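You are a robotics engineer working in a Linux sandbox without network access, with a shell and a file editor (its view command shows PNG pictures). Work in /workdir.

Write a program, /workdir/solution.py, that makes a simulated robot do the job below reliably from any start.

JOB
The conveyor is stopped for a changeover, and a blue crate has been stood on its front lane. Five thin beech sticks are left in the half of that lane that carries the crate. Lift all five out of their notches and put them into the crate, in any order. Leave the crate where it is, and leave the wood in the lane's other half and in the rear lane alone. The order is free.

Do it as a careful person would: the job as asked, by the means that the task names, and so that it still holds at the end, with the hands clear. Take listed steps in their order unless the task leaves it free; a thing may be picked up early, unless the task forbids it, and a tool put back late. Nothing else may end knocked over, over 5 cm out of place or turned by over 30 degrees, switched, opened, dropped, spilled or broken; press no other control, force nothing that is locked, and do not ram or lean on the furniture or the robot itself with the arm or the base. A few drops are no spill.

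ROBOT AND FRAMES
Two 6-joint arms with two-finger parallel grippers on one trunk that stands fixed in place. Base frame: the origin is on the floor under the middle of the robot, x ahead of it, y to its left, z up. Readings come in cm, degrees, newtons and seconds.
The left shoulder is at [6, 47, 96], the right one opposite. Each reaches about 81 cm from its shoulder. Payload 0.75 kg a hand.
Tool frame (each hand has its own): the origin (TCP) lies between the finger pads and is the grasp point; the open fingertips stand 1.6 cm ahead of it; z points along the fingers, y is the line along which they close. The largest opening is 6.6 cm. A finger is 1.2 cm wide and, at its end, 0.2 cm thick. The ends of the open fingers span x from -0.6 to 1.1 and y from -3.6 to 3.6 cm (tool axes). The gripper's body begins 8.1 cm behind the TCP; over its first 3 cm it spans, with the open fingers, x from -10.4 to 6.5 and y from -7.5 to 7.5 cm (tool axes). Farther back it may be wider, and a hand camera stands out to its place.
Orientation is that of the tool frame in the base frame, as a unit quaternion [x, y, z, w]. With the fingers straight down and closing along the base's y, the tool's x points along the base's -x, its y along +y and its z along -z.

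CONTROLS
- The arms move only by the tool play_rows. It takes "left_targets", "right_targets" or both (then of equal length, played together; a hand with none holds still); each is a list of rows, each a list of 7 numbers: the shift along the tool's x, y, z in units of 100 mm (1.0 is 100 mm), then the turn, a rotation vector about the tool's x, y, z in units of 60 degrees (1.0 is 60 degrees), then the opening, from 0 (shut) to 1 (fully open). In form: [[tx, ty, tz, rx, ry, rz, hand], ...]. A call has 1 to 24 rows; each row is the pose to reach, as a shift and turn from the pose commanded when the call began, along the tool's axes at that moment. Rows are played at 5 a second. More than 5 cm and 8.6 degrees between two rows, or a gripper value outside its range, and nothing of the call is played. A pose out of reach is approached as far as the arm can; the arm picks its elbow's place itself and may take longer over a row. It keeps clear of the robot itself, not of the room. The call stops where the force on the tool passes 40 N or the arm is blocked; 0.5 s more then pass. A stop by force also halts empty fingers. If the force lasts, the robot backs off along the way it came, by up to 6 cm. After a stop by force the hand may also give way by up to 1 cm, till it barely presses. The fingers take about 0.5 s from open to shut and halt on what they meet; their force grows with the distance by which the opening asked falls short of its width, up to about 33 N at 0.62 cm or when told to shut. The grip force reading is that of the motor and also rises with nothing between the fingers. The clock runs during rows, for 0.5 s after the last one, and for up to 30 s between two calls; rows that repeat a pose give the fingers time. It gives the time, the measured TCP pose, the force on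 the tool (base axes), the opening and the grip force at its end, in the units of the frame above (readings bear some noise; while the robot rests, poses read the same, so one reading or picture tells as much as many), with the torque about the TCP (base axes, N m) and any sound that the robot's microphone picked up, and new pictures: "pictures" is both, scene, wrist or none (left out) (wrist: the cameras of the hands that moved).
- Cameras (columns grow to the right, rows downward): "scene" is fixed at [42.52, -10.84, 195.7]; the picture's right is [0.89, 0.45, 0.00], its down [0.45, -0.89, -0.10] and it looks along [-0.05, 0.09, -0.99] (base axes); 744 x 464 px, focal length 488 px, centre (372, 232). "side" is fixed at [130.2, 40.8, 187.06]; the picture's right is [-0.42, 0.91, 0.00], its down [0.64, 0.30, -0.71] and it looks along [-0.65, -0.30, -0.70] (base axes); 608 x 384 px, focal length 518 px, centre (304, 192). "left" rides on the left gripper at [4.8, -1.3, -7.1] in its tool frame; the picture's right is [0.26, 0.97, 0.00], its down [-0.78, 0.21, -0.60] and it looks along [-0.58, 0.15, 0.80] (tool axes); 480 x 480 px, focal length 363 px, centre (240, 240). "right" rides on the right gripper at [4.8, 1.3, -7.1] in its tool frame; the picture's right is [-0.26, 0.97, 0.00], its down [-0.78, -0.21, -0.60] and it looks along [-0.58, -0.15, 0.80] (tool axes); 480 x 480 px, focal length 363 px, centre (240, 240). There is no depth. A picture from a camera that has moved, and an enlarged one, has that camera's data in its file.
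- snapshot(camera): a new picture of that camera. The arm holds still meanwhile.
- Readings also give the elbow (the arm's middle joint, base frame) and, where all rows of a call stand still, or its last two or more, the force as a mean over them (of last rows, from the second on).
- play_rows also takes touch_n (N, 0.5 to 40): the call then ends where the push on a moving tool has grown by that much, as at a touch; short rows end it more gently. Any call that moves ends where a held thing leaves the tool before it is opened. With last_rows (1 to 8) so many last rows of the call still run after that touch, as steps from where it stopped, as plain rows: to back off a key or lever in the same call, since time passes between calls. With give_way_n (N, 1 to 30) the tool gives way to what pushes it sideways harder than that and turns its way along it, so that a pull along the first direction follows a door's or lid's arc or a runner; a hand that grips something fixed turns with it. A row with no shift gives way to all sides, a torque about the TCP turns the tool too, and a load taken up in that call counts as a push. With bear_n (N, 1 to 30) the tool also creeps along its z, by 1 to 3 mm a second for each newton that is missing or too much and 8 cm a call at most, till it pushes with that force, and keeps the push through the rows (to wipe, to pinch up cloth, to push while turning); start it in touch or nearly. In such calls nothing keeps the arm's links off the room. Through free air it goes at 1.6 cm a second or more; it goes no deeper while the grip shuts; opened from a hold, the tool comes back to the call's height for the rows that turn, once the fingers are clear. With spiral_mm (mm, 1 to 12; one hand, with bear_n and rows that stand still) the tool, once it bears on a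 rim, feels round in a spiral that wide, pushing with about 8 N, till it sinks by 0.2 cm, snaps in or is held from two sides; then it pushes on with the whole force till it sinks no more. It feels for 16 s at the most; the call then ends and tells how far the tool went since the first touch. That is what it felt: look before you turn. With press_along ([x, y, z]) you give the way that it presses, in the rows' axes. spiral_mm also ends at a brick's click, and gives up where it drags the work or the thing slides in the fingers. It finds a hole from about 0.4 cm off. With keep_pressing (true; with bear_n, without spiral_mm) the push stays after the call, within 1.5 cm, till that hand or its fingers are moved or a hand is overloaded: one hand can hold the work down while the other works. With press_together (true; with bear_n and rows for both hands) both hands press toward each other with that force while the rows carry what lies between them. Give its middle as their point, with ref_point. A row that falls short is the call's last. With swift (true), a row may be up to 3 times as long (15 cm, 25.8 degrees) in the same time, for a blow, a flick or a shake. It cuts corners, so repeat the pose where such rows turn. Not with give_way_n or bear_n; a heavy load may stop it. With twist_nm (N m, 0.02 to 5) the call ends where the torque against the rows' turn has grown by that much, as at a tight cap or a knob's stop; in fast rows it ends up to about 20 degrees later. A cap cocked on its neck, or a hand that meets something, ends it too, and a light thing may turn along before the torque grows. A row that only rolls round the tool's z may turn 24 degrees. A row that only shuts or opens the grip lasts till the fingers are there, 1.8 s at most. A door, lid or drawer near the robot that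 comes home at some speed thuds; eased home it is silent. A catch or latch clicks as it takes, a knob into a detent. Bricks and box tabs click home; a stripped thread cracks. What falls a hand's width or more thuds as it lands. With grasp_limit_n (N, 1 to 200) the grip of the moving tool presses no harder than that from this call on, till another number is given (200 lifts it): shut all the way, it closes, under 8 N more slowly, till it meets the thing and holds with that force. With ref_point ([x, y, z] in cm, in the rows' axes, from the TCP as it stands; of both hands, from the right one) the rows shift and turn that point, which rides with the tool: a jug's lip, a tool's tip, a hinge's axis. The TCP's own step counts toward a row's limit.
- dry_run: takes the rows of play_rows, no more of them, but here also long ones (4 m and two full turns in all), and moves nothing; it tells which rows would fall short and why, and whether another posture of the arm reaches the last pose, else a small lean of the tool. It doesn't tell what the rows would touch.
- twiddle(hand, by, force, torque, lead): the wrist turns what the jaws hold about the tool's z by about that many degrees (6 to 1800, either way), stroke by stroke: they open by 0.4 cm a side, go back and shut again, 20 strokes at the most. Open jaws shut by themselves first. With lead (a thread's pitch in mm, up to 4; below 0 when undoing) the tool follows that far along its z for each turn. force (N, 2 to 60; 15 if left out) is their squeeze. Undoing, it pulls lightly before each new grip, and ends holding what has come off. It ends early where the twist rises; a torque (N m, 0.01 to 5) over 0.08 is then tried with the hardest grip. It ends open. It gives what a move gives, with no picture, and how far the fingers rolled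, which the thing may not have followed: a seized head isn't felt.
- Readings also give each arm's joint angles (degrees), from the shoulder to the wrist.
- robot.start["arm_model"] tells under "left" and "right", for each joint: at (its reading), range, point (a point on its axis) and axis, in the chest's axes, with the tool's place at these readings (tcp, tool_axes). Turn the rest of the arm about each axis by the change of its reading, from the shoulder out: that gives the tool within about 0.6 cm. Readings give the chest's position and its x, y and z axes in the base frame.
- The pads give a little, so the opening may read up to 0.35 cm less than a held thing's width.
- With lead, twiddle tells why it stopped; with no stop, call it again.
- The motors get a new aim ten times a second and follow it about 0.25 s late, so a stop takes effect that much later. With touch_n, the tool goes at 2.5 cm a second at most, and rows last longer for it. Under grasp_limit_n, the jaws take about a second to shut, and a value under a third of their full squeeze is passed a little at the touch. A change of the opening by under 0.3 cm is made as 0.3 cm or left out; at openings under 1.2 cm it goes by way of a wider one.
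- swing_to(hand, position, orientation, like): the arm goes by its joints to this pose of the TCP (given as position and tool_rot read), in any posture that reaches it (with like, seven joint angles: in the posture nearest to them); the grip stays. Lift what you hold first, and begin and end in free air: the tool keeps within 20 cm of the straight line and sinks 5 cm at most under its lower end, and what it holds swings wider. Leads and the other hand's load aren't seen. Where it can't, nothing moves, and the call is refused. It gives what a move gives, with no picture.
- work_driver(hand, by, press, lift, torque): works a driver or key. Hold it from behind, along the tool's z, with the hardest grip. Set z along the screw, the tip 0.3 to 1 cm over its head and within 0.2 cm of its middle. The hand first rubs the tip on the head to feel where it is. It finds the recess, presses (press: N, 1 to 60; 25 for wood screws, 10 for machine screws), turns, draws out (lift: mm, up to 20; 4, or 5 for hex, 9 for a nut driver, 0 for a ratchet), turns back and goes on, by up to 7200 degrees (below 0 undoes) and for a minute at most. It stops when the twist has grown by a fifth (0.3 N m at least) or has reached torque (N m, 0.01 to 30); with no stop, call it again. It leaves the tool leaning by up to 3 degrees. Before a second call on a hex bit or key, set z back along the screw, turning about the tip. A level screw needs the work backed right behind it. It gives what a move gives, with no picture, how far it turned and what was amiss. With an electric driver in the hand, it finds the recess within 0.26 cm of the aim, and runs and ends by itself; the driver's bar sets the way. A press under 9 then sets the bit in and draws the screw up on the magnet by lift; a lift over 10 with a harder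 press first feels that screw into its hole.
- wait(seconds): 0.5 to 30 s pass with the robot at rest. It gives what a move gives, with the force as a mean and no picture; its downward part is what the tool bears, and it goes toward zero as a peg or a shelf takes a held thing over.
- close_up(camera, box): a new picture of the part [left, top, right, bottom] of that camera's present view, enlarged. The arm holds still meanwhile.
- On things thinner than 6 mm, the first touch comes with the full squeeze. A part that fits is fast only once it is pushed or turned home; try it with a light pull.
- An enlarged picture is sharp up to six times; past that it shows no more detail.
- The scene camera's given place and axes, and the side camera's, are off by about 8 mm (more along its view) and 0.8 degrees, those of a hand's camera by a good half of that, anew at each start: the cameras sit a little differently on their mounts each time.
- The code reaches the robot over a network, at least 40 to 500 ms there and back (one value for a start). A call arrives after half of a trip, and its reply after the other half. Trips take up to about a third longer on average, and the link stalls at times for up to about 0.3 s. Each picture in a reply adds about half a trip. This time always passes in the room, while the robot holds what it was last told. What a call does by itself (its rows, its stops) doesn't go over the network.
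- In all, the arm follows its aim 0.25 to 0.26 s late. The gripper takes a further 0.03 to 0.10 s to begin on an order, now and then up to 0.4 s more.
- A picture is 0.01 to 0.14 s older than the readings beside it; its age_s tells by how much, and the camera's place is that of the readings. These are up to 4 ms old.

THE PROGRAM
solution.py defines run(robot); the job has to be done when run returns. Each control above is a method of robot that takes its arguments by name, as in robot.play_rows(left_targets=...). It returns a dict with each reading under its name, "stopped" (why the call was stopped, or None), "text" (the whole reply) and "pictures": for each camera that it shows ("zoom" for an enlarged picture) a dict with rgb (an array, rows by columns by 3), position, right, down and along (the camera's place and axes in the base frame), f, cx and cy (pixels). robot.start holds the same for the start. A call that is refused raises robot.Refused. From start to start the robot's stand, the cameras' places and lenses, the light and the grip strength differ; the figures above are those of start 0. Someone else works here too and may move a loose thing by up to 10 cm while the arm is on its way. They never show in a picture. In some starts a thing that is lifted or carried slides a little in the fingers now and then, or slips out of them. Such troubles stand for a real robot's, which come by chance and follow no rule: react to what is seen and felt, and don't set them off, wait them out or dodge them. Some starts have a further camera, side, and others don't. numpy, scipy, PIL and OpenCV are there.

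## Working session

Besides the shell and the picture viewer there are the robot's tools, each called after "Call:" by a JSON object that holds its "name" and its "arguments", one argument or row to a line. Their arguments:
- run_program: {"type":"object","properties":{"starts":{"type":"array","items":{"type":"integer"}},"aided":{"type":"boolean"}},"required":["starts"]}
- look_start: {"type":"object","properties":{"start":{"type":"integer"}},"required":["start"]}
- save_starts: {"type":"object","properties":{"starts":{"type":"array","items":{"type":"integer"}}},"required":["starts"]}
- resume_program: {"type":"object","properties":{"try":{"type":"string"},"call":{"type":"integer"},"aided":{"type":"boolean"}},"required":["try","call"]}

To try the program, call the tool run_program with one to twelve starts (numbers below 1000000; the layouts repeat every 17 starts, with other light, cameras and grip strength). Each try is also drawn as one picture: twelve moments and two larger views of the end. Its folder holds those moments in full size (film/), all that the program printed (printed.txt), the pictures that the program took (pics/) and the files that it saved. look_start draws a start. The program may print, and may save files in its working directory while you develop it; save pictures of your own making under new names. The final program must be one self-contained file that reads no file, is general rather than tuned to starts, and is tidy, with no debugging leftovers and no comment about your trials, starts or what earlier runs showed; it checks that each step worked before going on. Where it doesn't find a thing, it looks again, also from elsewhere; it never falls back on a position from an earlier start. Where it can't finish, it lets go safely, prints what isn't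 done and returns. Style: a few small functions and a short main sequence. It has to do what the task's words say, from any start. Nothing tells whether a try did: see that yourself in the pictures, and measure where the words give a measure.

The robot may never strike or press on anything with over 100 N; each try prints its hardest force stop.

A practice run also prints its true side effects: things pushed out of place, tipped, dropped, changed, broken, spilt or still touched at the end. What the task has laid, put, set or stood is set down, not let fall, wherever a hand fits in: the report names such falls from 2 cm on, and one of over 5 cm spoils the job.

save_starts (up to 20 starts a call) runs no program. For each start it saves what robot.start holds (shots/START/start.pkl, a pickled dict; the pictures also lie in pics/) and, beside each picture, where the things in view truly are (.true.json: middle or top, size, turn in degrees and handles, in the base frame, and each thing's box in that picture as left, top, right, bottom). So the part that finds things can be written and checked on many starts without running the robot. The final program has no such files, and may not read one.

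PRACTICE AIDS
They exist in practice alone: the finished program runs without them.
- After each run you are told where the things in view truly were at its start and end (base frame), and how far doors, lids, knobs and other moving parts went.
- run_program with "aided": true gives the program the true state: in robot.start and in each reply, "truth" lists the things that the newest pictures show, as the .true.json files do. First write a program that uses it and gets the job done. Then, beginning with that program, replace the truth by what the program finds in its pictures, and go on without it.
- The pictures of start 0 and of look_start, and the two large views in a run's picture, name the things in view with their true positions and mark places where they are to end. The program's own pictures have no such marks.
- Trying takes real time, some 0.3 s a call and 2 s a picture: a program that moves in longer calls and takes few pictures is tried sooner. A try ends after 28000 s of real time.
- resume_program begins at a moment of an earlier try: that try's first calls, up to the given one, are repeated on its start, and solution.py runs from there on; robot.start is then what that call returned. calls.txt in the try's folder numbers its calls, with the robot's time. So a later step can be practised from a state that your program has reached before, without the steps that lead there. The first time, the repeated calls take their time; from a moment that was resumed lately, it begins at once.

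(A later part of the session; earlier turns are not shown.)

```bash
cd /workdir && cat src/3_plan.py src/4_arm.py
```

```text
# ---------------------------------------------------------------- planning

BODY = np.array([[x, side * y, z] for side in (-1, 1) for x, y, z in (
    (3.5, 7.5, -8.1), (-3.5, 7.5, -8.1), (3.5, 7.5, -11.1), (-3.5, 7.5, -11.1), (6.5, 3.0, -6.0),
    (6.5, 3.0, -11.1), (-10.4, 3.5, -8.1), (-10.4, 3.5, -13.0), (4.0, 4.0, -14.5), (-4.0, 4.0, -14.5))])


def hand_points(tcp, axes, opening):
    """Points on the gripper's body, then on the fingers' outer faces, for any array of poses."""
    fingers = [[0, side * (opening / 2 + 0.2 + 0.35 * (1.6 - z)), z]
               for side in (-1, 1) for z in (1.6, 0.6, -0.4, -1.4, -2.6, -4.0, -6.0)]
    return tcp[..., None, :] + np.vstack([BODY, fingers]) @ axes.swapaxes(-1, -2)


def wrist_and_elbow(side, tcp, axes):
    """Where these joints are for any array of poses, with the elbow up."""
    wrist = tcp - WRIST_TO_TCP * axes[..., 2]
    chord = wrist - SHOULDER[side]
    length = np.linalg.norm(chord, axis=-1, keepdims=True)
    rise = unit(UP - chord * chord[..., 2:] / length ** 2)
    return wrist, SHOULDER[side] + chord / 2 + rise * np.sqrt(np.maximum(FOREARM ** 2 - length ** 2 / 4, 0))


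def crate_gap(side, tcp, axes, opening, crate):
    """The least room between the crate's walls and the hand or forearm."""
    wrist, elbow = wrist_and_elbow(side, tcp, axes)
    forearm = wrist[..., None, :] + np.linspace(0, 0.8, 9)[:, None] * (elbow - wrist)[..., None, :]
    return np.minimum(crate.wall_distance(hand_points(tcp, axes, opening)).min(axis=-1),
                      crate.wall_distance(forearm).min(axis=-1) - 2.8)


def shortfall(gap, wanted):
    return np.maximum(wanted - gap, 0) ** 2


def strain(side, tcp, axes):
    """A cost for a stretched arm, and for a wrist so straight that the forearm would have to roll over."""
    wrist, elbow = wrist_and_elbow(side, tcp, axes)
    slack = 2 * FOREARM - np.linalg.norm(wrist - SHOULDER[side], axis=-1)
    sideways = unit(np.cross(UP, wrist - SHOULDER[side]))
    down, aside = (np.sum(axes[..., 2] * way, axis=-1) for way in (np.cross(sideways, unit(wrist - elbow)), sideways))
    bend = np.degrees(np.hypot(np.maximum(down, 0), aside))
    if DEBUG: return bend, np.degrees(np.arctan2(aside, down))
    return 0.1 * shortfall(slack, 4.0) + 100 * shortfall(slack, 0.7) + 0.2 * shortfall(bend, 14)


def grasp_pose(stick, lean, pitch, back=0.0):
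    """The pose that has the stick's middle between the pads, or one `back` cm short of it."""
    axes = hand_axes(lean, pitch, stick.frame)
    return stick.centre + (0.2 - back) * axes[..., 2], axes


def plan_grasp(side, stick, others, pitch, crate):
    """The lean and the opening that meet the stick's faces best while the hand stays clear."""
    leans, openings = np.arange(-45.0, 46.0, 2.5), (FULL_OPENING, 5.6, 4.8)
    tcp, axes = grasp_pose(stick, leans, pitch)
    off_wide_faces = np.abs((leans + stick.spin) % 180 - 90)
    misfit = np.minimum((off_wide_faces / 25) ** 2, 0.3 + ((90 - off_wide_faces) / 15) ** 2)
    costs = []
    for opening in openings:
        gap = np.min([crate_gap(side, *grasp_pose(stick, leans, pitch, back), opening, crate)
                      for back in (0, 4, 9)], axis=0)
        hand = hand_points(tcp, axes, opening)
        costs.append(np.minimum(misfit, 3.5) + (leans / 27) ** 2 + reach_cost(side, tcp, axes)
                     + 1.5 * (FULL_OPENING - opening) + shortfall(gap, 3.5) + 10 * shortfall(gap, 1.5)
                     + shortfall(hand[:, :len(BODY), 2].min(axis=-1) - crate.foot[2], 1.0)
                     + sum(2 * shortfall(other.distance(hand).min(axis=-1), 0.3) for other in others))
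    which_opening, which_lean = np.unravel_index(np.argmin(costs), np.shape(costs))
    return leans[which_lean], openings[which_opening]


def wood_gap(offsets, wood):
    """Signed distance across the crate from the wood that lies in it."""
    if not wood.any():
        return np.full(np.shape(offsets), 20.0)
    distance = (ndimage.distance_transform_edt(~wood) - ndimage.distance_transform_edt(wood)) * STRIP
    return np.interp(offsets, STRIPS, distance)


def cheapest_way(levels):
    """One cell of each cost map, from the last map to the first, at the least cost of cells and sidesteps."""
    step_cost = 0.02 * np.hypot(*np.mgrid[-4:5, -4:5]) ** 2
    totals = levels[:1]
    for level in levels[1:]:
        totals.append(level + ndimage.grey_erosion(totals[-1], structure=-step_cost, mode="nearest"))
    shape = totals[-1].shape
    cells = [np.unravel_index(np.argmin(totals[-1]), shape)]
    for total in totals[-2::-1]:
        steps = np.abs(np.indices(shape) - np.reshape(cells[-1], (2, 1, 1)))
        onward = np.where(steps.max(axis=0) <= 4, total + 0.02 * (steps ** 2).sum(axis=0), np.inf)
        cells.append(np.unravel_index(np.argmin(onward), shape))
    return cells, totals[-1].min()


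@dataclass
class Descent:
    path: list          # poses from over the crate to where the way goes straight down
    floor: tuple        # the pose in which the stick meets the floor
    rest: tuple         # where it is slid to from there, to leave room for the next
    cost: float


def plan_descent(side, crate, wood, laid, pitch):
    """Choose a free strip of the floor and the hand's lean at each level, for reach and for room."""
    offsets, leans = np.arange(-10.0, 10.1, 0.5), np.arange(-50.0, 51.0, 2.5)
    heights = CRATE_FLOOR + np.array([2.4, 5.5, 9.5, 13.5, 17.5, 21.5, 26.0])
    axes = np.broadcast_to(hand_axes(leans, pitch, crate.frame), (len(offsets), len(leans), 3, 3))
    tcps = [crate.world([[-1.4, y, height] for y in offsets])[:, None] - axes @ HOLD for height in heights]
    gaps = [crate_gap(side, tcp, axes, 2.5, crate) for tcp in tcps]
    strain = [reach_cost(side, tcp, axes) + shortfall(gap, 3.3) + 10 * shortfall(gap, 2.0)
              for tcp, gap in zip(tcps, gaps)]

    hand = crate.local(hand_points(tcps[0], axes, 2.2)) - CRATE_FLOOR * UP
    strain[0] += (leans / 30) ** 2 + shortfall(-np.abs(leans) / 2.5, -9)
    strain[0] += 3 * shortfall(hand[..., :len(BODY), 2].min(axis=-1), 1.5)
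    beside_wood = np.maximum(wood_gap(hand[..., 1], wood), hand[..., 2] - 2 * STICK_HALF[1]).min(axis=-1)
    crowding = 5 * shortfall(beside_wood, 0.9) + 5 * shortfall(wood_gap(offsets, wood), 2.5)[:, None]
    away = -OUTWARD[side] * offsets[:, None]
    cells, cost = cheapest_way([sum(strain[:3]) + crowding - 0.1 * away] + strain[3:])

    landing = away[cells[-1][0], 0]
    wood_ahead = STRIP * np.count_nonzero(wood & (-OUTWARD[side] * STRIPS > landing))
    farthest = CRATE_INNER[1] - 3.6 - min(wood_ahead, 3.3 * laid) if laid < STICKS - 1 else landing
    resting = np.where((away >= landing) & (away <= max(farthest, landing)), strain[0] - 0.8 * away, np.inf)
    rest = np.unravel_index(np.argmin(resting), resting.shape)
    return Descent([(tcp[cell], axes[cell]) for tcp, cell in zip(tcps[::-1], cells)],
                   (tcps[0][cells[-1]], axes[cells[-1]]), (tcps[0][rest], axes[rest]), cost + resting[rest])


# ---------------------------------------------------------------- moving

class Arm:
    """One arm. It keeps track of the commanded pose, from which the rows are reckoned."""

    def __init__(self, robot, side):
        self.robot, self.side = robot, side
        self.reply = robot.start
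        self.opening = FULL_OPENING
        self.aim = self.pose

    @property
    def pose(self):
        return (np.array(self.reply[f"{self.side}_position"], float),
                Rotation.from_quat(self.reply[f"{self.side}_tool_rot"]).as_matrix())

    @property
    def height(self):
        return self.pose[0][2]

    @property
    def width(self):
        return self.reply[f"{self.side}_gripper_width"]

    @property
    def holding(self):
        return self.opening == 0 and self.width > 0.8

    def look(self):
        return View(self.robot, self.side)

    def play(self, poses):
        """Play up to 24 poses as rows; False if the call was stopped."""
        position, axes = self.aim
        rows = [[*((to - position) @ axes / 10), *Rotation.from_matrix(axes.T @ turned).as_rotvec(degrees=True) / 60,
                 self.opening / FULL_OPENING] for to, turned in poses]
        self.reply = self.robot.play_rows(**{f"{self.side}_targets": np.array(rows).tolist()})
        self.aim = self.pose if self.reply["stopped"] or "out of reach" in self.reply["text"] else poses[-1]
        return not self.reply["stopped"]

    def line(self, pose, step):
        """Go straight to a pose at `step` cm a row; False if stopped on the way."""
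        position, axes = self.aim
        way, swing = pose[0] - position, Rotation.from_matrix(axes.T @ pose[1]).as_rotvec(degrees=True)
        count = int(np.ceil(max(np.linalg.norm(way) / step, np.linalg.norm(swing) / min(6, 4 * step), 1)))
        rows = [(position + way * part, axes @ Rotation.from_rotvec(swing * part, degrees=True).as_matrix())
                for part in np.arange(1, count + 1) / count]
        return all(self.play(rows[first:first + 24]) for first in range(0, count, 24))

    def move(self, *poses, step=3.0):
        """Go through the poses; False if the way is blocked or a held stick is lost.

        The joints' friction can pass for a force, so one stop is not yet taken for a block.
        """
        loaded = self.holding
        for pose in poses:
            arrived = any(self.line(pose, step) or self.holding != loaded for _ in range(3))
            if not arrived or self.holding != loaded:
                return False
        return True

    def shift(self, offset, step):
        return self.move((self.aim[0] + offset, self.aim[1]), step=step)

    def corrected(self, pose):
        """The command that brings the tool to a pose, if it keeps trailing its command as it does now."""
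        (aim, aim_axes), (position, axes) = self.aim, self.pose
        return pose[0] + aim - position, aim_axes @ axes.T @ pose[1]

    def land(self, height):
        """Step straight down till the tool stays behind its command, as it does when it bears on something.

        Well above the expected `height` it takes a firmer push. False if nothing bears the stick near there.
        """
        least_lag = np.inf
        for _ in range(25):
            free = self.line((self.aim[0] - 0.6 * UP, self.aim[1]), 0.3)
            if not self.holding or self.height < height - 4:
                break
            lag = self.height - self.aim[0][2]
            least_lag = min(least_lag, lag)
            if lag - least_lag > (1.0 if self.height < height + 1.5 else 2.0):
                return self.shift((lag - least_lag) * UP, 0.5) and self.height < height + 6
            if not free and "held thing" not in self.reply["stopped"]:
                return self.height < height + 6
        return False

    def grip(self, opening):
        self.opening = opening
        self.play([self.aim] * 2)

    def let_go(self):
        """Open just enough to free the stick and draw the fingers back from it."""
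        self.grip(min(max(self.width + 1.2, 3.9), FULL_OPENING))
        self.shift(-5 * self.aim[1][:, 2], 1.5)

    def rise_to(self, height):
        return self.aim[0][2] >= height or self.shift((height - self.aim[0][2]) * UP, 3.0)

    def park(self):
        """Stand back beside the shoulder, out of the fixed cameras' way."""
        self.move((SHOULDER[self.side] * [1, 0.8, 1] + [16, 0, 12], hand_axes()), step=4.0)
```

```bash
cd /workdir && cat src/5_job.py; cat dev/dbg.py; cat dev/drop.py; cat dev/ed.py; cat dev/off.py
```

```text
# ---------------------------------------------------------------- the job

class Scene:
    """The crate, the wood in it and the sticks beside it, as a fixed camera shows them."""

    def __init__(self, robot):
        self.robot, self.shift, self.errors = robot, np.zeros(3), []
        for camera in [name for name in ("scene", "side") if name in robot.start["pictures"]] * 2:
            self.camera, self.view = camera, View(robot, camera)
            self.crate = find_crate(self.view)
            if self.crate:
                break
        else:
            raise Trouble("the crate is not to be seen")
        self.home = self.crate
        self.lane = self.crate.foot[0]
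        self.wood = wood_in_crate(self.view, self.crate)

    def follow(self):
        """Find the crate in a new picture; True if it has not moved."""
        for _ in range(3):
            self.view = View(self.robot, self.camera, self.shift)
            before, crate = self.crate, follow_crate(self.view, self.crate)
            if crate:
                self.crate = crate
                return np.linalg.norm(crate.foot - before.foot) < 1.5 and abs(crate.yaw - before.yaw) < 4
        raise Trouble("the crate is no longer to be seen")

    def wanted(self, sticks):
        """The sticks in the crate's half of the front lane, in the order to take them.

        One that lies askew may rest on others and comes first. The rest go from left to right,
        which frees the side toward which the hand leans.
        """
        sticks = [stick for stick in sticks if not self.crate.covers(stick.centre)
                  and np.all(np.abs(self.home.local(stick.centre)[:2]) < [CRATE_OUTER[0], HALF_LANE])]
        return sorted(sticks, key=lambda stick: (abs(stick.yaw - self.home.yaw) < 7, -stick.centre[1]))

    def places(self, side):
        """The middles of the sticks on one side of the crate, taken to lie at the height of the notches."""
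        middle = self.home.world([0, OUTWARD[side] * 29, -NOTCH])
        return [self.view.on_level(self.view.project(stick.centre), middle[2])
                for stick in self.wanted(find_sticks(self.view, middle, (15, 21, 0)))]

    def lookouts(self, side):
        """Places whose surroundings cover one side of the crate."""
        return [np.array([self.lane, self.home.foot[1] + OUTWARD[side] * y, self.home.foot[2] - NOTCH])
                for y in (23, 33, 43)]

    def calibrate(self, place, stick):
        """Correct the camera by a stick that it showed at `place` and a hand camera then found from close by."""
        error = stick.centre - place
        if abs(stick.spin - 45) < 15 and abs(stick.slope) < 8:
            self.errors.append(self.shift + error * (np.abs(error) < (4.5 if self.errors else 8)))
            change = np.median(self.errors, axis=0) - self.shift
            self.shift, self.lane = self.shift + change, stick.centre[0]
            self.crate, self.home = (Crate(crate.foot + change, crate.yaw) for crate in (self.crate, self.home))

    def crate_under(self, arm):
        """The crate as it stands to the held stick, which may have slid or swung in the fingers."""
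        tcp, axes = arm.pose
        centre, lean, swings = tcp + axes @ HOLD, -np.arcsin(axes[1, 2]), (0, -15, 15, -32, 32)
        guesses = [Stick(centre, self.crate.yaw - swing * np.sin(lean), swing * np.cos(lean),
                         90 * (arm.width < 2.5) - np.degrees(lean)) for swing in swings]
        seen, score = likeliest(self.view, guesses, np.abs(swings) / 300, [1.5, 1, 0.7, 3, 6, 8])
        trust = [ramp(score, 0.25, 0.45), ramp(score, 0.1, 0.3), 0]
        return Crate(self.crate.foot + (centre - seen.centre) * trust, self.crate.yaw)


def spot(arm, scene, places):
    """Look down on each place in turn; gives the sticks around the first one found, in the order to take them."""
    for place in places:
        for _ in range(3):
            arm.move((np.array([place[0] - 12, place[1], scene.crate.rim + 6]), hand_axes(0, -8, scene.home.frame)))
            view = arm.look()
            sticks = scene.wanted(find_sticks(view, place, (15, 14, 2.5)))
            if not sticks:
                break
            sticks[0] = settle(view, sticks[0])
            if np.linalg.norm((sticks[0].centre - place)[:2]) < 5:
                return sticks
            place = np.array([*sticks[0].centre[:2], place[2]])
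    return []


def approach(arm, stick, lean, pitch, rim):
    """Close in on the stick, fitting it anew from each stop; gives it as last seen, or None if it is gone."""
    tcp, axes = grasp_pose(stick, lean, pitch, 9)
    if not arm.move((np.array([*tcp[:2], rim + 2]), axes), (tcp, axes), step=2.0):
        return None
    for back in (4.5, 0):
        stick, score = fit_stick(arm.look(), stick, [0.7, 0.8, 0.8, 2, 2, 6], in_view=0.3)
        if score < 0.55 or not arm.move(arm.corrected(grasp_pose(stick, lean, pitch, back)), step=1.0):
            return None
    return stick


def pick(arm, scene, sticks, pitch):
    """Grip the first of the sticks; gives it as it lay, or None, with the fingers open and clear."""
    lean, opening = plan_grasp(arm.side, sticks[0], sticks[1:], pitch, scene.crate)
    arm.grip(opening)
    stick = approach(arm, sticks[0], lean, pitch, scene.crate.rim)
    if stick:
        arm.grip(0)
        if arm.holding and arm.width < 4:
            return stick
        arm.grip(opening)
    arm.shift(-5 * arm.aim[1][:, 2], 1.5)
    return None


def line_up(arm, scene, laid, pitch):
    """Bring the held stick over the crate and plan its way down; None if it is lost or the crate keeps moving."""
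    for _ in range(3):
        tcp, axes = plan_descent(arm.side, scene.crate, scene.wood, laid, pitch).path[0]
        if not (arm.move((tcp + 2 * UP, axes)) and arm.shift(-4 * UP, 1.0)):
            return None
        if scene.follow():
            return plan_descent(arm.side, scene.crate_under(arm), scene.wood, laid, pitch)
    return None


def descend(arm, scene, descent):
    """Follow the way into the crate; False if the hand is held up or the crate is moved meanwhile."""
    *upper, last = [arm.corrected(pose) for pose in descent.path[1:]]
    return (arm.move(*upper, step=1.5) and scene.follow() and arm.move(last, step=1.5)
            and np.linalg.norm(arm.pose[0] - descent.path[-1][0]) < 2.5)


def set_down(arm, descent):
    """Lower the stick to the crate's floor and slide it aside; True once it is borne there.

    If it comes to stand on other wood, it feels for the floor on either side.
    """
    level = descent.floor[0][2]
    borne = arm.shift(-2 * UP, 1.0) and arm.land(level)
    if borne and np.linalg.norm(descent.rest[0] - descent.floor[0]) > 0.8:
        lift = (arm.height - level + 1.2) * UP
        arm.move(*[(tcp + lift, axes) for tcp, axes in (descent.floor, descent.rest)], step=0.7)
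        borne = arm.land(level)
    for sidestep in OUTWARD[arm.side] * np.array([[0, 2, 0], [0, -4, 0]]):
        if borne and arm.height > level + 3:
            borne = arm.shift(2.5 * UP, 1.0) and arm.shift(sidestep, 1.0) and arm.land(level)
    return borne and arm.height < level + 5


def lay(arm, scene, laid, pitch):
    """Carry the gripped stick into the crate and let go of it there; True if it was set down."""
    if not (arm.shift(5 * UP, 1.0) and arm.rise_to(scene.crate.rim + CARRY)):
        return False
    for _ in range(3):
        descent = line_up(arm, scene, laid, pitch) if arm.holding else None
        if descent:
            borne = descend(arm, scene, descent) and set_down(arm, descent)
            if borne:
                arm.let_go()
            arm.move(*[pose for pose in descent.path[::-1] if pose[0][2] > arm.height])
            if borne:
                return True
    return False


def put_back(arm, pose, rim):
    """Set the held stick down where it was taken."""
    tcp, axes = pose
    arm.rise_to(rim + CARRY)
    arm.move((np.array([*tcp[:2], rim + CARRY]), axes), (tcp + 8 * UP, axes), step=2.0)
    arm.move(arm.corrected((tcp + 5 * UP, axes)), step=1.0)
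    arm.land(tcp[2] + 1)
    arm.let_go()


def fetch(arm, scene, laid):
    """Take one stick from this arm's side to the crate. True if it got there, None if that side has none."""
    scene.follow()
    scene.wood = wood_in_crate(scene.view, scene.crate)
    places = scene.places(arm.side)
    if laid >= STICKS and not places:
        return None
    try:
        arm.grip(FULL_OPENING)
        sticks = spot(arm, scene, places + (scene.lookouts(arm.side) if laid < STICKS else []))
        if not sticks:
            return None
        scene.follow()
        pitch = min((12, 18, 24), key=lambda p: plan_descent(arm.side, scene.crate, scene.wood, laid, p).cost + p / 12)
        stick = pick(arm, scene, sticks, pitch)
        if not stick:
            return False
        origin = arm.pose
        if places:
            scene.calibrate(places[0], stick)
        return lay(arm, scene, laid, pitch)
    finally:
        if arm.holding:
            put_back(arm, origin, scene.crate.rim)
        arm.rise_to(scene.crate.rim + 8)
        arm.park()


def run(robot):
    arms = [Arm(robot, side) for side in SHOULDER]
    laid = 0
    try:
        for arm in arms:
            arm.park()
        scene = Scene(robot)
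        for arm in arms * 2:
            for _ in range(STICKS + 2):
                arrived = fetch(arm, scene, laid)
                if arrived is None:
                    break
                laid += arrived
    except (Trouble, robot.Refused) as trouble:
        print(f"Stopped: {trouble}.")
    print("All five sticks are in the crate." if laid >= STICKS else
          f"Not done: {STICKS - laid} of the five sticks did not get into the crate.")


# ---- development only
import pickle, time as _time
_LOG = []; _MOVES = []; _TXT = open('trace.txt', 'w'); _S = {}
def _f(x):
    if isinstance(x, (Stick, Crate)): return str([np.round(v, 1).tolist() for v in vars(x).values()]).replace(', ', ',')
    if isinstance(x, (np.ndarray, float, np.floating)): return str(np.round(x, 2 if np.ndim(x) == 0 else 1).tolist()).replace(', ', ',')
    if isinstance(x, (list, tuple)): return '[' + ' '.join(_f(y) for y in x) + ']'
    if isinstance(x, Descent): return 'D' + _f([x.floor[0], x.rest[0][1], x.cost])
    return str(x)
def note(*a): _TXT.write(' '.join(_f(x) for x in a) + '\n'); _TXT.flush()
class Spy:
    def __init__(s, robot): s._r = robot; s.start = robot.start; s.Refused = robot.Refused; s.n = 0; s.truth = robot.start.get('truth')
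    def __getattr__(s, name):
        fn = getattr(s._r, name)
        def call(**kw):
            r = fn(**kw); s.n += 1
            if r.get('pictures'):
                _LOG.append(dict(r, n=s.n, tag='/'.join(_S['stack']))); s.truth = r.get('truth')
            if name == 'play_rows':
                side = 'left' if 'left_targets' in kw else 'right'
                _MOVES.append((s.n, '/'.join(_S['stack']), side, r[side + '_position'], r[side + '_tool_rot'], r[side + '_force'], r[side + '_gripper_width'], r['time_s']))
                extra = [k for k in r['text'].split('\n') if 'heard' in k or 'reach' in k or 'short' in k]
                if r['stopped'] or extra: note('   !#%d t%.0f' % (s.n, r['time_s']), _S['stack'][-2:], side, np.array(r[side + '_position']), 'w', r[side + '_gripper_width'], (r['stopped'] or '').split('): ')[-1][:38], [e[:80] for e in extra])
            return r
        return call
def _wrap(owner, name, show):
    fn = owner[name] if isinstance(owner, dict) else getattr(owner, name)
    def w(*a, **k):
        _S['stack'].append(name)
        try: r = fn(*a, **k)
        finally: _S['stack'].pop()
        m = show(r, *a) if show else None
        if m is not None: note(' ' * len(_S['stack']) + '#%d' % _S['robot'].n, name, *m)
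        return r
    if isinstance(owner, dict): owner[name] = w
    else: setattr(owner, name, w)
def _true(c):
    T = [t for t in _S['robot'].truth or [] if 'stretcher' in t['name']]
    if not T: return ''
    t = min(T, key=lambda t: np.linalg.norm(np.array(t['centre']) - c))
    return 'err' + _f(c - t['centre']) + ' y%.0f t%.0f e%.1f' % (t['yaw'], t['tilt'], t['foot_top_z'][1] - t['foot_top_z'][0])
def _truec(c):
    g = [t for t in _S['robot'].truth or [] if t['name'] == 'good crate']
    return 'err' + _f(c.foot + [0, 0, 1.2] - g[0]['top']) if g else ''
_g = globals()
_wrap(_g, 'fetch', lambda r, a, s, laid: (a.side, laid, '->', r))
_wrap(_g, 'spot', lambda r, a, s, p: (len(p), r))
_wrap(_g, 'plan_grasp', lambda r, side, s, o, pitch, c: (r, pitch))
_wrap(_g, 'fit_stick', lambda r, *a: (r, _true(r[0].centre)) if not {'find_sticks', 'likeliest'} & set(_S['stack']) else None)
_wrap(_g, 'likeliest', lambda r, *a: (r, _true(r[0].centre)))
def _runs(w): return [[float(STRIPS[s[0].start]), float(STRIPS[s[0].stop - 1])] for s in ndimage.find_objects(ndimage.label(w)[0])]
_wrap(_g, 'find_sticks', None); _wrap(_g, 'approach', None); _wrap(_g, 'lay', None)
_wrap(_g, 'pick', lambda r, a, *_: (r is not None, 'w', a.width))
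_wrap(_g, 'line_up', lambda r, a, *_: (r, 'w', a.width))
_wrap(_g, 'descend', lambda r, a, s, d: (r, a.pose[0] - d.path[-1][0]) if not r else None)
_wrap(_g, 'set_down', lambda r, a, d: (r, a.pose[0] - d.rest[0]))
_wrap(_g, 'put_back', lambda r, *a: ())
_wrap(Arm, 'land', lambda r, a, h: (r, a.height - h) if not r or abs(a.height - h) > 1.0 else None)
_wrap(Scene, 'follow', lambda r, s: ('MOVED', s.crate, _truec(s.crate)) if not r else None)
_wrap(Scene, 'places', lambda r, s, side: (r, 'crate', s.crate, _truec(s.crate), 'wood', _runs(s.wood)))
_wrap(Scene, 'calibrate', lambda r, s, *_: (s.shift, len(s.errors)))
_wrap(Scene, 'crate_under', lambda r, s, a: (r.foot - s.crate.foot, _truec(r)))
_run = run
def run(robot):
    _S['robot'] = robot = Spy(robot); _S['stack'] = []
    try: _run(robot)
    finally: pickle.dump(_LOG, open('log.pkl', 'wb')); pickle.dump(_MOVES, open('moves.pkl', 'wb')); note('cpu', _time.process_time())
_lay = lay; _S['drops'] = 0; _S['last'] = False
_rng = np.random.default_rng(int(_time.time()))
def lay(arm, scene, laid, pitch):
    _S['scene'] = scene; _S.setdefault('arms', {})[arm.side] = arm
    if _S['drops'] < 4 and not _S['last'] and _rng.random() < 0.8:
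        _S['drops'] += 1; _S['last'] = True
        arm.shift(5 * UP, 1.0); arm.shift(_rng.uniform(8, 14) * UP, 3.0); arm.grip(4.5); arm.grip(4.5)
        note('DROP False'); return False
    _S['last'] = False
    return _lay(arm, scene, laid, pitch)
_run2 = run
def run(robot):
    _run2(robot)
    arm = _S['arms']['right']; arm.grip(6.6)
    spot(arm, _S['scene'], _S['scene'].lookouts('right')); arm.park()
def sub(path, a, b):
    s=open(path).read(); assert s.count(a)==1,(path,a,s.count(a)); open(path,'w').write(s.replace(a,b))
def block(path, start, end, new):
    s=open(path).read(); a=s.index(start); b=s.index(end,a) if end else len(s); open(path,'w').write(s[:a]+new+s[b:])
import pickle, glob, sys, numpy as np, cv2
src = ''.join(open(f).read() for f in sorted(glob.glob('/workdir/src/[1-5]_*.py')))
exec(compile(src, 'src', 'exec'), globals())
class Fake:
    def __init__(s, p): s.p = p
    def snapshot(s, camera): return {'pictures': {camera: s.p}}
def V(p, shift=0.0): return View(Fake(p), 'x', shift)
def true_sticks(T):
    return [(np.array(t['centre']), t['yaw'], t['tilt'], t['foot_top_z'][1]-t['foot_top_z'][0], t['name']) for t in T or [] if 'stretcher' in t['name']]
def entries(tags, runs):
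    for r in sorted(sum([glob.glob('/workdir/runs/'+x) for x in runs.split()],[])):
        try: L=pickle.load(open(r+'/log.pkl','rb'))
        except Exception: continue
        for e in L:
            if e['tag'] in tags:
                cam=list(e['pictures'])[0]
                yield r.split('/')[-1], e, cam, e['pictures'][cam]
def tool_pose(cam,p):
    s=1 if cam=='left' else -1
    A=np.array([[0.26*s,0.97,0],[-0.78,0.21*s,-0.60],[-0.58,0.15*s,0.80]]); u,_,vt=np.linalg.svd(A); A=u@vt
    B=np.array([p['right'],p['down'],p['along']]); R=B.T@A
    return np.array(p['position'])-R@np.array([4.8,-1.3*s,-7.1]), R
def draw(v, sticks, name, cols=((255,0,0),(0,255,0),(0,0,255),(255,0,255),(0,255,255),(255,255,0)), k=2):
    im=cv2.resize(v.rgb.astype(np.uint8),None,fx=k,fy=k,interpolation=cv2.INTER_CUBIC)
    for s,c in zip(sticks,cols*3):
        C=np.array([[x,y,z] for x in(-1,1) for y in(-1,1) for z in(-1,1)])*STICK_HALF@(s.frame@turn('x',s.spin)).T+s.centre
        P=((v.project(C)+.5)*k).astype(int)
        for i in range(8):
            for b in(1,2,4):
                if not i&b: cv2.line(im,tuple(map(int,P[i])),tuple(map(int,P[i|b])),c,1,cv2.LINE_AA)
    cv2.imwrite(name,im[...,::-1])
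def f(x):
    if isinstance(x,Stick): return str([np.round(v,1).tolist() for v in vars(x).values()]).replace(', ',',')
    return str(np.round(x,2 if np.ndim(x)==0 else 1).tolist()).replace(', ',',')
OV=float(__import__("os").environ.get("OV",0.3))
```

```bash
cd /workdir && ls runs | tail -8 && cat runs/017_*248*/trace.txt | cut -c1-220 | head -70
```

```text
013_start8
013_start9
017_start206
017_start207
017_start215
017_start221
017_start248
017_start251
 #4 places [[55.6,31.5,72.3] [55.8,24.8,72.3] [55.8,18.0,72.3]] crate [[48.5,-5.9,73.6],0.9] err[1.5,-2.4,-0.2] wood []
  #7 likeliest [[[54.4,34.1,72.5],-2.0,0.6,45.3] 0.96] err[-0.0,0.5,0.0] y0 t45 e3.6
 #7 spot 6 [[[54.4,34.1,72.5],-2.0,0.6,45.3] [[54.3,27.4,71.5],-1.7,-2.7,44.3] [[54.0,20.5,71.7],-1.5,-0.8,46.7]]
  #8 plan_grasp [17.5 6.6] 24
   #12 fit_stick [[[54.5,32.9,72.3],-3.3,1.1,45.3] 0.97] err[0.1,-0.7,-0.2] y0 t45 e3.6
   #14 fit_stick [[[55.0,32.8,72.4],-3.4,1.0,45.3] 0.92] err[0.6,-0.8,-0.1] y0 t45 e3.6
 #16 pick True w 1.82
 #16 calibrate [-0.7,1.3,0.2] 1
DROP False
#22 fetch left 0 -> False
 #23 places [[55.4,35.4,72.4] [55.1,26.0,72.4] [55.1,19.2,72.4]] crate [[47.8,-4.6,73.7],1.0] err[0.8,-1.1,-0.1] wood []
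  #26 likeliest [[[54.5,36.9,72.2],-32.8,-11.9,49.1] 0.91] err[-0.2,0.7,-0.2] y-30 t52 e9.4
 #26 spot 6 [[[54.5,36.9,72.2],-32.8,-11.9,49.1] [[54.0,27.3,71.8],-1.6,-1.0,45.8]]
  #27 plan_grasp [0.0 6.6] 24
   #31 fit_stick [[[54.1,35.6,72.4],-33.5,-13.3,51.8] 0.95] err[-0.6,-0.6,-0.0] y-30 t52 e9.4
   #33 fit_stick [[[54.5,35.5,72.4],-33.7,-13.7,49.3] 0.95] err[-0.2,-0.7,-0.0] y-30 t52 e9.4
 #35 pick True w 1.76
 #35 calibrate [-0.7,1.3,0.2] 1
    #40 likeliest [[[48.1,-4.6,100.3],2.0,-2.4,59.1] 0.91] err[0.8,-0.7,0.2] y1 t61 e4.2
   #40 crate_under [-1.5,0.6,0.0] err[-0.7,-0.6,-0.1]
  #40 line_up D[[45.2,-5.3,76.7] -9.32 -2.41] w 1.74
  #63 set_down True [0.3,-0.2,0.4]
#71 fetch left 0 -> True
 #72 places [[55.1,26.0,72.4] [55.1,19.2,72.4]] crate [[47.7,-4.4,73.7],0.7] err[0.8,-1.1,-0.1] wood [[-7.0 -4.0]]
  #75 likeliest [[[54.5,27.5,72.3],-2.0,-0.7,45.2] 0.86] err[-0.1,0.7,-0.2] y0 t45 e3.6
 #75 spot 5 [[[54.5,27.5,72.3],-2.0,-0.7,45.2] [[54.3,20.7,71.9],-1.7,-1.1,43.0]]
  #76 plan_grasp [12.5 6.6] 24
   #80 fit_stick [[[54.2,26.5,72.1],-2.8,0.1,46.4] 0.95] err[-0.4,-0.3,-0.4] y0 t45 e3.6
   #82 fit_stick [[[54.0,26.4,72.2],-2.8,-0.2,44.0] 0.92] err[-0.6,-0.4,-0.3] y0 t45 e3.6
 #84 pick True w 1.74
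 #84 calibrate [-1.2,1.5,0.0] 2
    #89 likeliest [[[46.4,-3.7,100.3],3.7,-1.3,54.4] 0.78] err[0.1,-0.4,0.6] y2 t52 e4.5
   #89 crate_under [-0.6,0.1,0.0] err[-0.3,-0.8,-0.2]
  #89 line_up D[[45.5,-5.3,76.6] -9.3 -2.31] w 1.74
   #113 land True 1.57
  #113 set_down True [0.4,-0.4,1.5]
#121 fetch left 1 -> True
 #122 places [[54.6,19.4,72.3]] crate [[47.2,-4.2,73.6],0.7] err[0.3,-0.9,-0.2] wood [[-9.0 -3.75]]
  #125 likeliest [[[54.6,20.7,72.3],-1.9,-0.8,47.4] 0.93] err[0.1,0.6,-0.2] y0 t45 e3.6
 #125 spot 4 [[[54.6,20.7,72.3],-1.9,-0.8,47.4]]
  #126 plan_grasp [12.5 6.6] 24
   #130 fit_stick [[[54.4,20.0,72.1],-2.5,-0.1,45.7] 0.93] err[-0.1,-0.1,-0.4] y0 t45 e3.6
   #132 fit_stick [[[54.2,19.8,72.3],-2.4,0.3,46.7] 0.91] err[-0.3,-0.3,-0.2] y0 t45 e3.6
 #134 pick True w 1.82
 #134 calibrate [-1.6,1.7,0.1] 3
DROP False
#140 fetch left 2 -> False
 #141 places [[53.9,23.4,72.3]] crate [[46.8,-4.0,73.6],0.7] err[-0.1,-0.7,-0.2] wood [[-9.0 -3.75]]
  #144 likeliest [[[54.1,24.3,73.3],17.9,-0.7,138.1] 0.93] err[0.0,0.6,0.2] y20 t134 e4.3
 #144 spot 4 [[[54.1,24.3,73.3],17.9,-0.7,138.1]]
  #145 plan_grasp [27.5 6.6] 24
   #149 fit_stick [[[54.2,22.9,73.1],16.3,-0.4,136.3] 0.92] err[0.1,-0.8,-0.0] y20 t134 e4.3
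   #151 fit_stick [[[54.3,22.8,73.1],16.7,-1.3,134.3] 0.88] err[0.2,-0.9,-0.0] y20 t134 e4.3
 #153 pick True w 3.28
 #153 calibrate [-1.6,1.7,0.1] 3
   !#154 t214 [fetch lay] left [54.3,22.9,73.5] w 3.2  [left hand out of reach, approached as far as the arm can: row 3 (row 3: the arm ]
   !#155 t218 [fetch lay] left [53.9,22.9,77.6] w 3.01 the arm was blocked; the commanded pos []
   !#156 t219 [fetch lay] left [53.9,22.9,77.6] w 3.01  [left hand out of reach, approached as far as the arm can: row 1 (row 1: the arm ]
   !#157 t220 [lay line_up] left [53.8,22.8,77.6] w 3.01  [left hand out of reach, approached as far as the arm can: row 1 (row 1: the arm ]
    #159 likeliest [[[53.1,21.5,75.4],10.2,15.7,-15.2] 0.47] err[-0.7,-2.4,0.1] y22 t144 e5.1
   #159 crate_under [1.1,1.6,0.0] err[1.0,0.9,-0.2]
  #159 line_up D[[46.8,-3.1,76.6] -6.69 -2.15] w 3.01
   !#160 t224 [lay descend] left [54.2,21.7,76.3] w 3.01  [left hand out of reach, approached as far as the arm can: row 3 (row 3: joint 4 ]
   !#162 t230 [lay descend] left [47.9,-0.9,89.4] w 2.99 the force on the tool passed its limit []
   !#168 t236 [fetch put_back] left [51.5,14.7,103.0] w 3.01  [left hand out of reach, approached as far as the arm can: row 11 (row 11: joint ]
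   !#169 t239 [fetch put_back] left [54.4,20.7,86.6] w 3.01  [left hand out of reach, approached as far as the arm can: row 11 (row 11: joint ]
   !#177 t249 [put_back land] left [54.0,22.6,74.0] w 3.01  [left hand out of reach, approached as far as the arm can: row 2 (row 2: joint 4 ]
 #182 put_back
   !#183 t257 [fetch] left [51.0,24.2,91.6] w 4.19  [left hand out of reach, approached as far as the arm can: row 6 (row 6: joint 4 ]
   !#184 t258 [fetch] left [47.4,25.5,94.5] w 4.19  [left hand out of reach, approached as far as the arm can: row 2 (row 2: joint 4 ]
```

```bash
cd /workdir && cat dev/t_under.py; cat dev/t_swing.py; cat dev/anom.py; cat dev/t_look2.py; ls dev
```

```text
from off import *
import re, ast
def cases(runs):
    for r,e,cam,p in entries(('fetch/lay/line_up/follow',),runs):
        if not e.get('truth'): continue
        tr=open('/workdir/runs/'+r+'/trace.txt').read().split('\n')
        shift=np.zeros(3); side=None
        for l in tr:
            m=re.match(r' *#(\d+) calibrate (\[.*\]) ',l)
            if m and int(m[1])<e['n']: shift=np.array(ast.literal_eval(m[2]))
        m=[m for m in pickle.load(open('/workdir/runs/'+r+'/moves.pkl','rb')) if m[0]<e['n']][-1]
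        side=m[2]; e[side+'_position'],e[side+'_tool_rot'],e[side+'_gripper_width']=m[3],m[4],m[6]
        g=[t for t in e['truth'] if t['name']=='good crate'][0]
        yield r,e,p,shift,side,g
if __name__=='__main__':
  R=[]
  for r,e,p,shift,side,g in cases(sys.argv[1]):
    v=V(p,shift); ct=np.array(g['top'])-[0,0,1.2]
    crate=follow_crate(v,Crate(ct.copy(),0.))
    tcp=np.array(e[side+'_position']); axes=Rotation.from_quat(e[side+'_tool_rot']).as_matrix(); w=e[side+'_gripper_width']
    t=max(true_sticks(e['truth']),key=lambda t:t[0][2])
    if t[0][2]<90: continue
    c=tcp+axes@HOLD
    want=(ct-t[0])-(crate.foot-c)
    spin=90*(w<2.5)+np.degrees(np.arcsin(axes[1,2]))
    out=[]
    for pivot in (0,-14,14):
        d=Rotation.from_rotvec(axes[:,1]*pivot,degrees=True).apply([1,0,0])
        held=Stick(c,np.degrees(np.arctan2(d[1],d[0])),-np.degrees(np.arcsin(d[2])),spin)
        seen,sc=fit_stick(v,held,[1.5,1,0.7,3,6,8])
        out.append((sc-0.05*(pivot!=0),c-seen.centre,pivot))
    b=max(out,key=lambda o:o[0]); a=out[0]
    print(r[:3],r[9:],e['n'],side[0],'want',f(want[:2]),'| %.2f'%a[0],f(a[1][:2]),'| %.2f'%b[0],f(b[1][:2]),b[2] or '')
    tr=lambda o:o[1][:2]*[ramp(o[0],.2,.4),ramp(o[0],.5,.8)]
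    R.append([want[:2],want[:2]-tr(a),want[:2]-tr(b)])
  R=np.array(R); print('rms',np.sqrt((R**2).mean(0)).round(2).tolist(),'max',np.abs(R).max(0).round(1).tolist())
from off import *
rows=[]
for r,e,cam,p in entries(('fetch/lay/line_up/follow',),sys.argv[1]):
    M=[m for m in pickle.load(open('/workdir/runs/'+r+'/moves.pkl','rb')) if m[0]<e['n']]
    t=max(true_sticks(e['truth']),key=lambda t:t[0][2])
    if t[0][2]<90: continue
    k=max(i for i,m in enumerate(M) if m[1].endswith('pick'))
    pre,g,l1,l2,last=M[k-1],M[k],M[k+1],M[k+2],M[-1]
    A=lambda m:Rotation.from_quat(m[4]).as_matrix()
    lean=-np.arcsin(A(last)[1,2]); 
    tilt=np.radians(t[2]); thick=3.2*abs(np.sin(tilt))+1.9*abs(np.cos(tilt))
    slope=np.degrees(np.arcsin(max(t[3]-thick,0)/28))
    glean=-np.degrees(np.arcsin(A(g)[1,2]))
    rot=lambda a,b:Rotation.from_matrix(A(b)@A(a).T).as_rotvec(degrees=True)
    rows.append((slope,r[9:],e['n'],g[2][0],'lean%.0f/%.0f'%(glean,np.degrees(lean)),'slope %.0f yaw %.0f'%(slope,t[1]),'w',g[6],last[6],'close',f(np.subtract(g[3],pre[3])),'lift',f(np.subtract(l1[3],g[3])),f(rot(g,l1)),'F',f(np.array(l1[5]))))
rows.sort(key=lambda r:-r[0])
for r in rows[:14]+rows[-8:]: print(*r[1:])
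print(np.percentile([r[0] for r in rows],[25,50,75,90]))
import sys, re, ast, glob, numpy as np
for d in sorted(glob.glob('/workdir/runs/'+sys.argv[1])):
    out=[]
    for l in open(d+'/trace.txt'):
        l=l.rstrip(); flag=False
        if re.search(r'!#|False|MOVED|put_back|line_up None',l): flag=True
        m=re.search(r'land True ([-\d.]+)',l)
        if m and abs(float(m[1]))>2.0: flag=True
        m=re.search(r'(fit_stick|likeliest) \[\[.*\] ([\d.]+)\] err(\[.*?\]) y(\S+) t(\S+) e(\S+)',l)
        if m:
            e=np.array(ast.literal_eval(m[3]))
            if np.abs(e).max()>2.3 or (m[1]=='fit_stick' and float(m[2])<0.75) or float(m[6])>9: flag=True
        m=re.search(r'crate_under (\[.*?\])',l)
        if m and np.abs(ast.literal_eval(m[1])).max()>2.5: flag=True
        m=re.search(r'pick True w ([\d.]+)',l)
        if m and not 1.55<float(m[1])<1.95: flag=True
        m=re.search(r'calibrate (\[.*?\]) 1$',l)
        if m and np.abs(ast.literal_eval(m[1])).max()>3.3: flag=True
        if flag: out.append(l.strip()[:150])
    print('==',d.split('/')[-1],open(d+'/trace.txt').read().split()[-1]); 
    for o in out: print('  ',o)
from off import *
import time
E=list(entries(('fetch/spot','look'),'008_start3 009_start13 009_start6 011*'))
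bad=0;tot=0;miss=0;dup=0;t0=time.time();SC=[]
for r,e,cam,p in E:
    v=V(p); tcp,R=tool_pose(cam,p)
    T=[t for t in true_sticks(e.get('truth')) if t[0][2]<76 and abs(t[0][1])>12]
    T=[t for t in T if abs(t[0][1]-tcp[1])<9 and abs(t[2]-45)<3]
    if not T: continue
    for Z in (69.5,75.5):
        S=find_sticks(v,np.array([tcp[0]+12,tcp[1],Z]),(15,14,2.5))
        for t in T:
            m=[s for s in S if abs(s.centre[1]-t[0][1])<3]
            tot+=1
            if not m: miss+=1; print(r,e['n'],Z,'miss'); continue
            dup+=len(m)>1
            d=m[0].centre-t[0]
            if abs(d[0])>2.3 or abs(d[2])>2.4: bad+=1; print(r,e['n'],Z,f(d))
print('OV',OV,'tot',tot,'bad',bad,'miss',miss,'dup',dup,time.time()-t0)
a_head.py
anom.py
b2_stick.py
b_see.py
c_plan.py
d_arm.py
data.py
dbg.py
drop.py
ed.py
lib.py
mont.py
off.py
p1.py
p2.py
p3.py
p4.py
sum.sh
t_crate.py
t_find.py
t_fit.py
t_held.py
t_look.py
t_look2.py
t_plan.py
t_shift.py
t_spin.py
t_starts.py
t_swing.py
t_under.py
```

```bash
cd /workdir && grep -h -B1 crate_under runs/017_*/trace.txt runs/013_*/trace.txt | grep -v '^--' | paste - - | sed 's/  */ /g' | awk '{print $3,$4,$5,$6,$7,$8,$11,$12}' | sort -k2 | head -48; cat dev/t_held.py
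```

```text
[[[45.0,2.8,99.1],-1.5,-4.8,71.2] 0.28] err[-0.6,0.1,0.2] y-3 t65 e3.9 [0.0,-0.1,0.0] err[-0.4,-0.1,-0.1]
[[[46.2,-5.9,98.5],-0.2,4.0,102.4] 0.29] err[0.3,-2.8,-0.9] y-3 t107 e3.6 [-0.1,2.2,0.0] err[0.2,1.7,-0.0]
[[[44.6,-0.0,98.5],-0.3,-5.0,111.6] 0.32] err[0.1,-0.5,-0.6] y0 t108 e4.0 [0.2,1.1,0.0] err[-0.0,0.8,-0.7]
[[[46.9,-3.5,99.7],0.4,-4.1,57.2] 0.38] err[-1.1,-0.4,-0.4] y0 t58 e5.4 [-0.1,0.9,0.0] err[-1.3,0.8,0.3]
[[[45.6,1.8,99.3],0.2,0.7,-31.9] 0.39] err[-0.7,-0.6,0.8] y-3 t176 e2.5 [-0.5,0.8,0.0] err[-1.2,0.8,-0.1]
[[[47.4,1.2,99.4],2.1,0.4,65.7] 0.42] err[1.0,-0.7,1.1] y-1 t114 e7.8 [-0.8,-0.1,0.0] err[-0.0,-0.5,0.1]
[[[44.6,3.7,97.7],4.9,-14.1,75.3] 0.43] err[-0.5,0.0,-1.6] y6 t64 e6.5 [0.8,-0.2,0.0] err[0.7,-0.1,-1.0]
[[[47.0,1.9,100.1],1.2,-1.2,65.7] 0.43] err[1.0,-0.1,2.5] y0 t67 e4.1 [-0.6,-0.0,0.0] err[0.1,-0.4,0.2]
[[[45.0,1.0,97.9],3.6,-10.2,66.8] 0.44] err[-1.1,0.3,-2.3] y4 t58 e5.7 [0.2,-1.2,0.0] err[-0.2,-0.9,-0.7]
[[[46.5,1.6,100.0],0.5,-1.5,65.9] 0.44] err[1.0,-0.1,2.9] y0 t67 e4.6 [-0.4,-0.1,0.0] err[0.2,-0.4,0.3]
[[[44.6,-2.5,98.8],-0.9,7.6,117.4] 0.46] err[-0.3,-0.4,-1.4] y-4 t119 e5.3 [0.9,0.2,0.0] err[0.8,-0.4,-0.2]
[[[44.7,4.0,98.4],2.1,-14.1,75.7] 0.46] err[-0.6,0.0,-1.0] y4 t61 e4.4 [0.8,-0.4,0.0] err[0.5,-0.2,-0.9]
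[[[53.1,21.5,75.4],10.2,15.7,-15.2] 0.47] err[-0.7,-2.4,0.1] y22 t144 e5.1 [1.1,1.6,0.0] err[1.0,0.9,-0.2]
[[[46.8,2.1,99.9],1.7,2.0,-4.4] 0.49] err[-0.1,-2.5,1.1] y0 t21 e3.2 [-0.1,2.1,0.0] err[0.9,3.1,-0.1]
[[[47.1,4.6,99.0],1.5,-0.7,76.6] 0.51] err[-0.4,1.6,2.4] y2 t113 e4.4 [0.1,-1.1,0.0] err[1.6,-0.0,-0.2]
[[[46.7,0.1,98.9],-1.4,-28.0,111.4] 0.53] err[-1.1,0.1,0.3] y23 t116 e18.2 [-1.8,-1.0,0.0] err[-2.6,-0.8,-0.3]
[[[43.2,-0.6,100.0],-2.3,6.8,114.2] 0.53] err[-1.1,0.5,-1.4] y-5 t112 e5.4 [1.7,-0.2,0.0] err[0.9,0.0,0.1]
[[[46.8,1.4,99.6],1.4,0.5,55.2] 0.53] err[1.0,-0.9,0.7] y3 t63 e3.8 [-0.2,1.0,0.0] err[0.9,0.5,0.2]
[[[46.4,0.6,99.6],5.5,1.5,109.6] 0.58] err[1.0,0.5,0.1] y1 t112 e3.6 [0.1,-0.0,0.0] err[1.4,-0.4,0.1]
[[[38.9,0.1,98.4],-4.0,-2.4,-20.0] 0.59] err[-1.6,0.9,-1.1] y-3 t162 e3.6 [1.0,-1.0,0.0] err[0.4,0.0,-0.1]
[[[44.5,0.3,99.0],-0.6,-7.0,62.2] 0.5] err[-0.6,0.3,0.3] y-2 t62 e4.1 [0.8,-0.1,0.0] err[0.5,-0.2,-0.1]
[[[41.8,0.7,100.1],-2.5,-7.7,106.4] 0.61] err[0.5,0.6,-0.1] y-3 t108 e7.3 [-0.9,-0.3,0.0] err[-0.5,0.2,0.5]
[[[49.5,3.4,98.5],-1.4,9.1,78.4] 0.66] err[1.4,0.7,-0.1] y0 t63 e4.8 [-1.5,-0.9,0.0] err[0.7,0.0,0.1]
[[[53.4,-3.0,100.0],20.5,-45.9,62.3] 0.67] err[3.9,-0.3,1.0] y-8 t59 e7.3 [-5.0,1.6,0.0] err[-6.0,1.4,0.3]
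[[[47.5,1.7,100.0],1.7,0.8,61.3] 0.68] err[1.1,-0.5,1.0] y2 t61 e4.9 [-0.8,0.6,0.0] err[0.3,0.0,0.1]
[[[39.3,2.3,98.8],-2.1,1.9,76.9] 0.6] err[-0.8,0.9,-0.6] y-1 t101 e3.6 [1.3,-0.8,0.0] err[1.4,0.1,-0.1]
[[[41.0,0.0,99.4],10.7,8.0,103.3] 0.71] err[-1.6,-1.1,-0.3] y11 t74 e11.3 [0.2,0.4,0.0] err[0.6,-0.3,-0.3]
[[[44.2,2.7,98.1],-1.0,-13.4,110.8] 0.72] err[-0.5,-0.2,-0.6] y0 t117 e4.4 [1.3,0.8,0.0] err[1.3,0.7,-0.9]
[[[44.3,0.7,98.4],6.6,-5.4,105.6] 0.73] err[-0.7,1.5,-0.3] y0 t98 e3.8 [1.0,-1.2,0.0] err[0.7,-0.9,-0.4]
[[[51.4,-2.0,98.7],-2.5,9.8,115.0] 0.74] err[0.3,0.3,-0.3] y-2 t118 e3.9 [0.0,-0.3,0.0] err[1.2,-0.0,-0.6]
[[[42.4,1.6,99.0],1.1,-0.0,-16.2] 0.76] err[0.0,-0.5,1.1] y1 t170 e3.7 [-0.7,-0.2,0.0] err[0.5,-0.7,0.7]
[[[45.3,-5.7,99.2],-1.5,-0.1,99.1] 0.78] err[-0.1,-1.2,-0.5] y-2 t102 e3.8 [0.1,0.9,0.0] err[-0.1,0.0,0.0]
[[[46.9,-3.4,99.2],-2.7,0.6,109.9] 0.78] err[-1.2,-0.5,-0.3] y-3 t111 e3.8 [-0.2,0.5,0.0] err[-1.4,0.1,0.2]
[[[46.4,-3.7,100.3],3.7,-1.3,54.4] 0.78] err[0.1,-0.4,0.6] y2 t52 e4.5 [-0.6,0.1,0.0] err[-0.3,-0.8,-0.2]
[[[44.9,1.2,100.2],-0.3,2.5,118.9] 0.79] err[-0.5,0.5,0.9] y0 t118 e5.4 [0.2,-0.2,0.0] err[-0.1,-0.1,0.1]
[[[44.3,2.4,98.4],0.6,2.4,66.6] 0.79] err[1.8,1.0,-0.7] y1 t67 e4.8 [-2.0,-1.3,0.0] err[-0.4,-0.3,-0.3]
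[[[45.0,-3.1,99.5],-4.6,-2.5,115.1] 0.81] err[-0.1,-1.0,-0.2] y-5 t115 e6.6 [0.3,0.9,0.0] err[0.0,0.2,0.1]
[[[46.1,2.6,98.1],-5.3,-0.5,73.1] 0.81] err[0.6,0.8,2.7] y-5 t73 e9.6 [0.3,0.5,0.0] err[1.0,1.4,0.9]
[[[45.6,1.7,100.9],-7.6,-3.0,124.2] 0.81] err[0.8,0.3,2.1] y-6 t59 e8.4 [0.1,-0.6,0.0] err[0.3,-0.3,0.2]
[[[42.8,1.6,98.4],0.2,-1.3,70.5] 0.81] err[1.2,0.9,-0.5] y0 t70 e3.9 [-1.0,-1.0,0.0] err[0.1,-0.0,-0.2]
[[[51.7,-0.2,98.0],0.2,4.3,-14.5] 0.82] err[-0.0,1.1,-1.2] y0 t12 e4.2 [-0.6,-1.0,0.0] err[-0.2,0.3,-0.9]
[[[44.6,1.0,99.5],-0.5,1.3,75.6] 0.82] err[-1.1,0.1,0.6] y-1 t77 e3.8 [-0.0,-0.3,0.0] err[-0.8,-0.2,0.2]
[[[41.9,1.3,98.9],0.0,-0.8,-16.0] 0.82] err[0.4,-0.6,1.6] y0 t164 e5.9 [-0.2,-0.0,0.0] err[1.3,-0.5,0.8]
[[[46.2,0.6,101.5],-4.5,-5.4,118.5] 0.82] err[1.1,-0.2,2.4] y-5 t116 e7.4 [-0.0,0.4,0.0] err[0.6,0.1,0.2]
[[[46.6,1.9,99.2],-4.0,6.1,114.2] 0.83] err[0.1,0.5,-1.1] y-2 t117 e4.3 [-0.3,-0.1,0.0] err[0.5,-0.3,-0.0]
[[[47.4,-4.9,100.0],2.9,-3.0,54.8] 0.83] err[0.7,-1.1,0.4] y2 t52 e3.8 [-0.8,1.1,0.0] err[0.1,0.2,0.2]
[[[47.4,2.0,99.0],2.7,0.4,59.7] 0.85] err[1.5,-0.6,0.5] y3 t61 e3.7 [-0.2,0.6,0.0] err[1.3,-0.0,0.1]
[[[45.5,-3.0,99.4],2.9,-3.4,64.0] 0.86] err[-0.2,-0.8,0.2] y2 t62 e4.9 [-0.3,1.1,0.0] err[-0.4,0.4,0.2]
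import sys,time,json,os; sys.path.insert(0,'dev')
from t_fit import *
ims=[]; seen=None; last=None
for r,e,cam,p in entries(['scene','over','sceneover'],*sys.argv[1:2]):
    v=View(p)
    if e['tag']=='scene':
        if r!=last: seen=find_crate(v); last=r
        continue
    if e['tag']=='over': tcp,R=tool_pose(cam,p); side=cam; continue
    c=follow_crate(v,seen); g=np.array([t for t in e['truth'] if t['name']=='good crate'][0]['top'])-[0,0,1.2]
    T=min(true_sticks(e['truth']),key=lambda t:np.linalg.norm(t[0]-tcp))
    v=View(p,g-c.foot)
    lean=np.degrees(np.arctan2(-R[1,2],-R[2,2]))
    s,sc=fit_stick(v,Stick(tcp+R@[0,0,-0.7],0,0,90-lean),np.array([1.5,1,0.7,3,6,8]))
    print(r[5:],side[0],np.round(s.centre-T[0],1),'yaw %.0f/%.0f slope %.0f/%.0f sc %.2f'%(s.yaw,T[1],s.slope,np.degrees((T[3]-3.5)/28),sc),'crate',np.round(c.foot-g,1))
    im=draw(v,[s],S=2); u=(v.project(tcp)*2).astype(int); ims.append(im[max(u[1]-240,0):u[1]+240,max(u[0]-240,0):u[0]+240])
mont(ims[::3][:12],'v/a.png',4)
```

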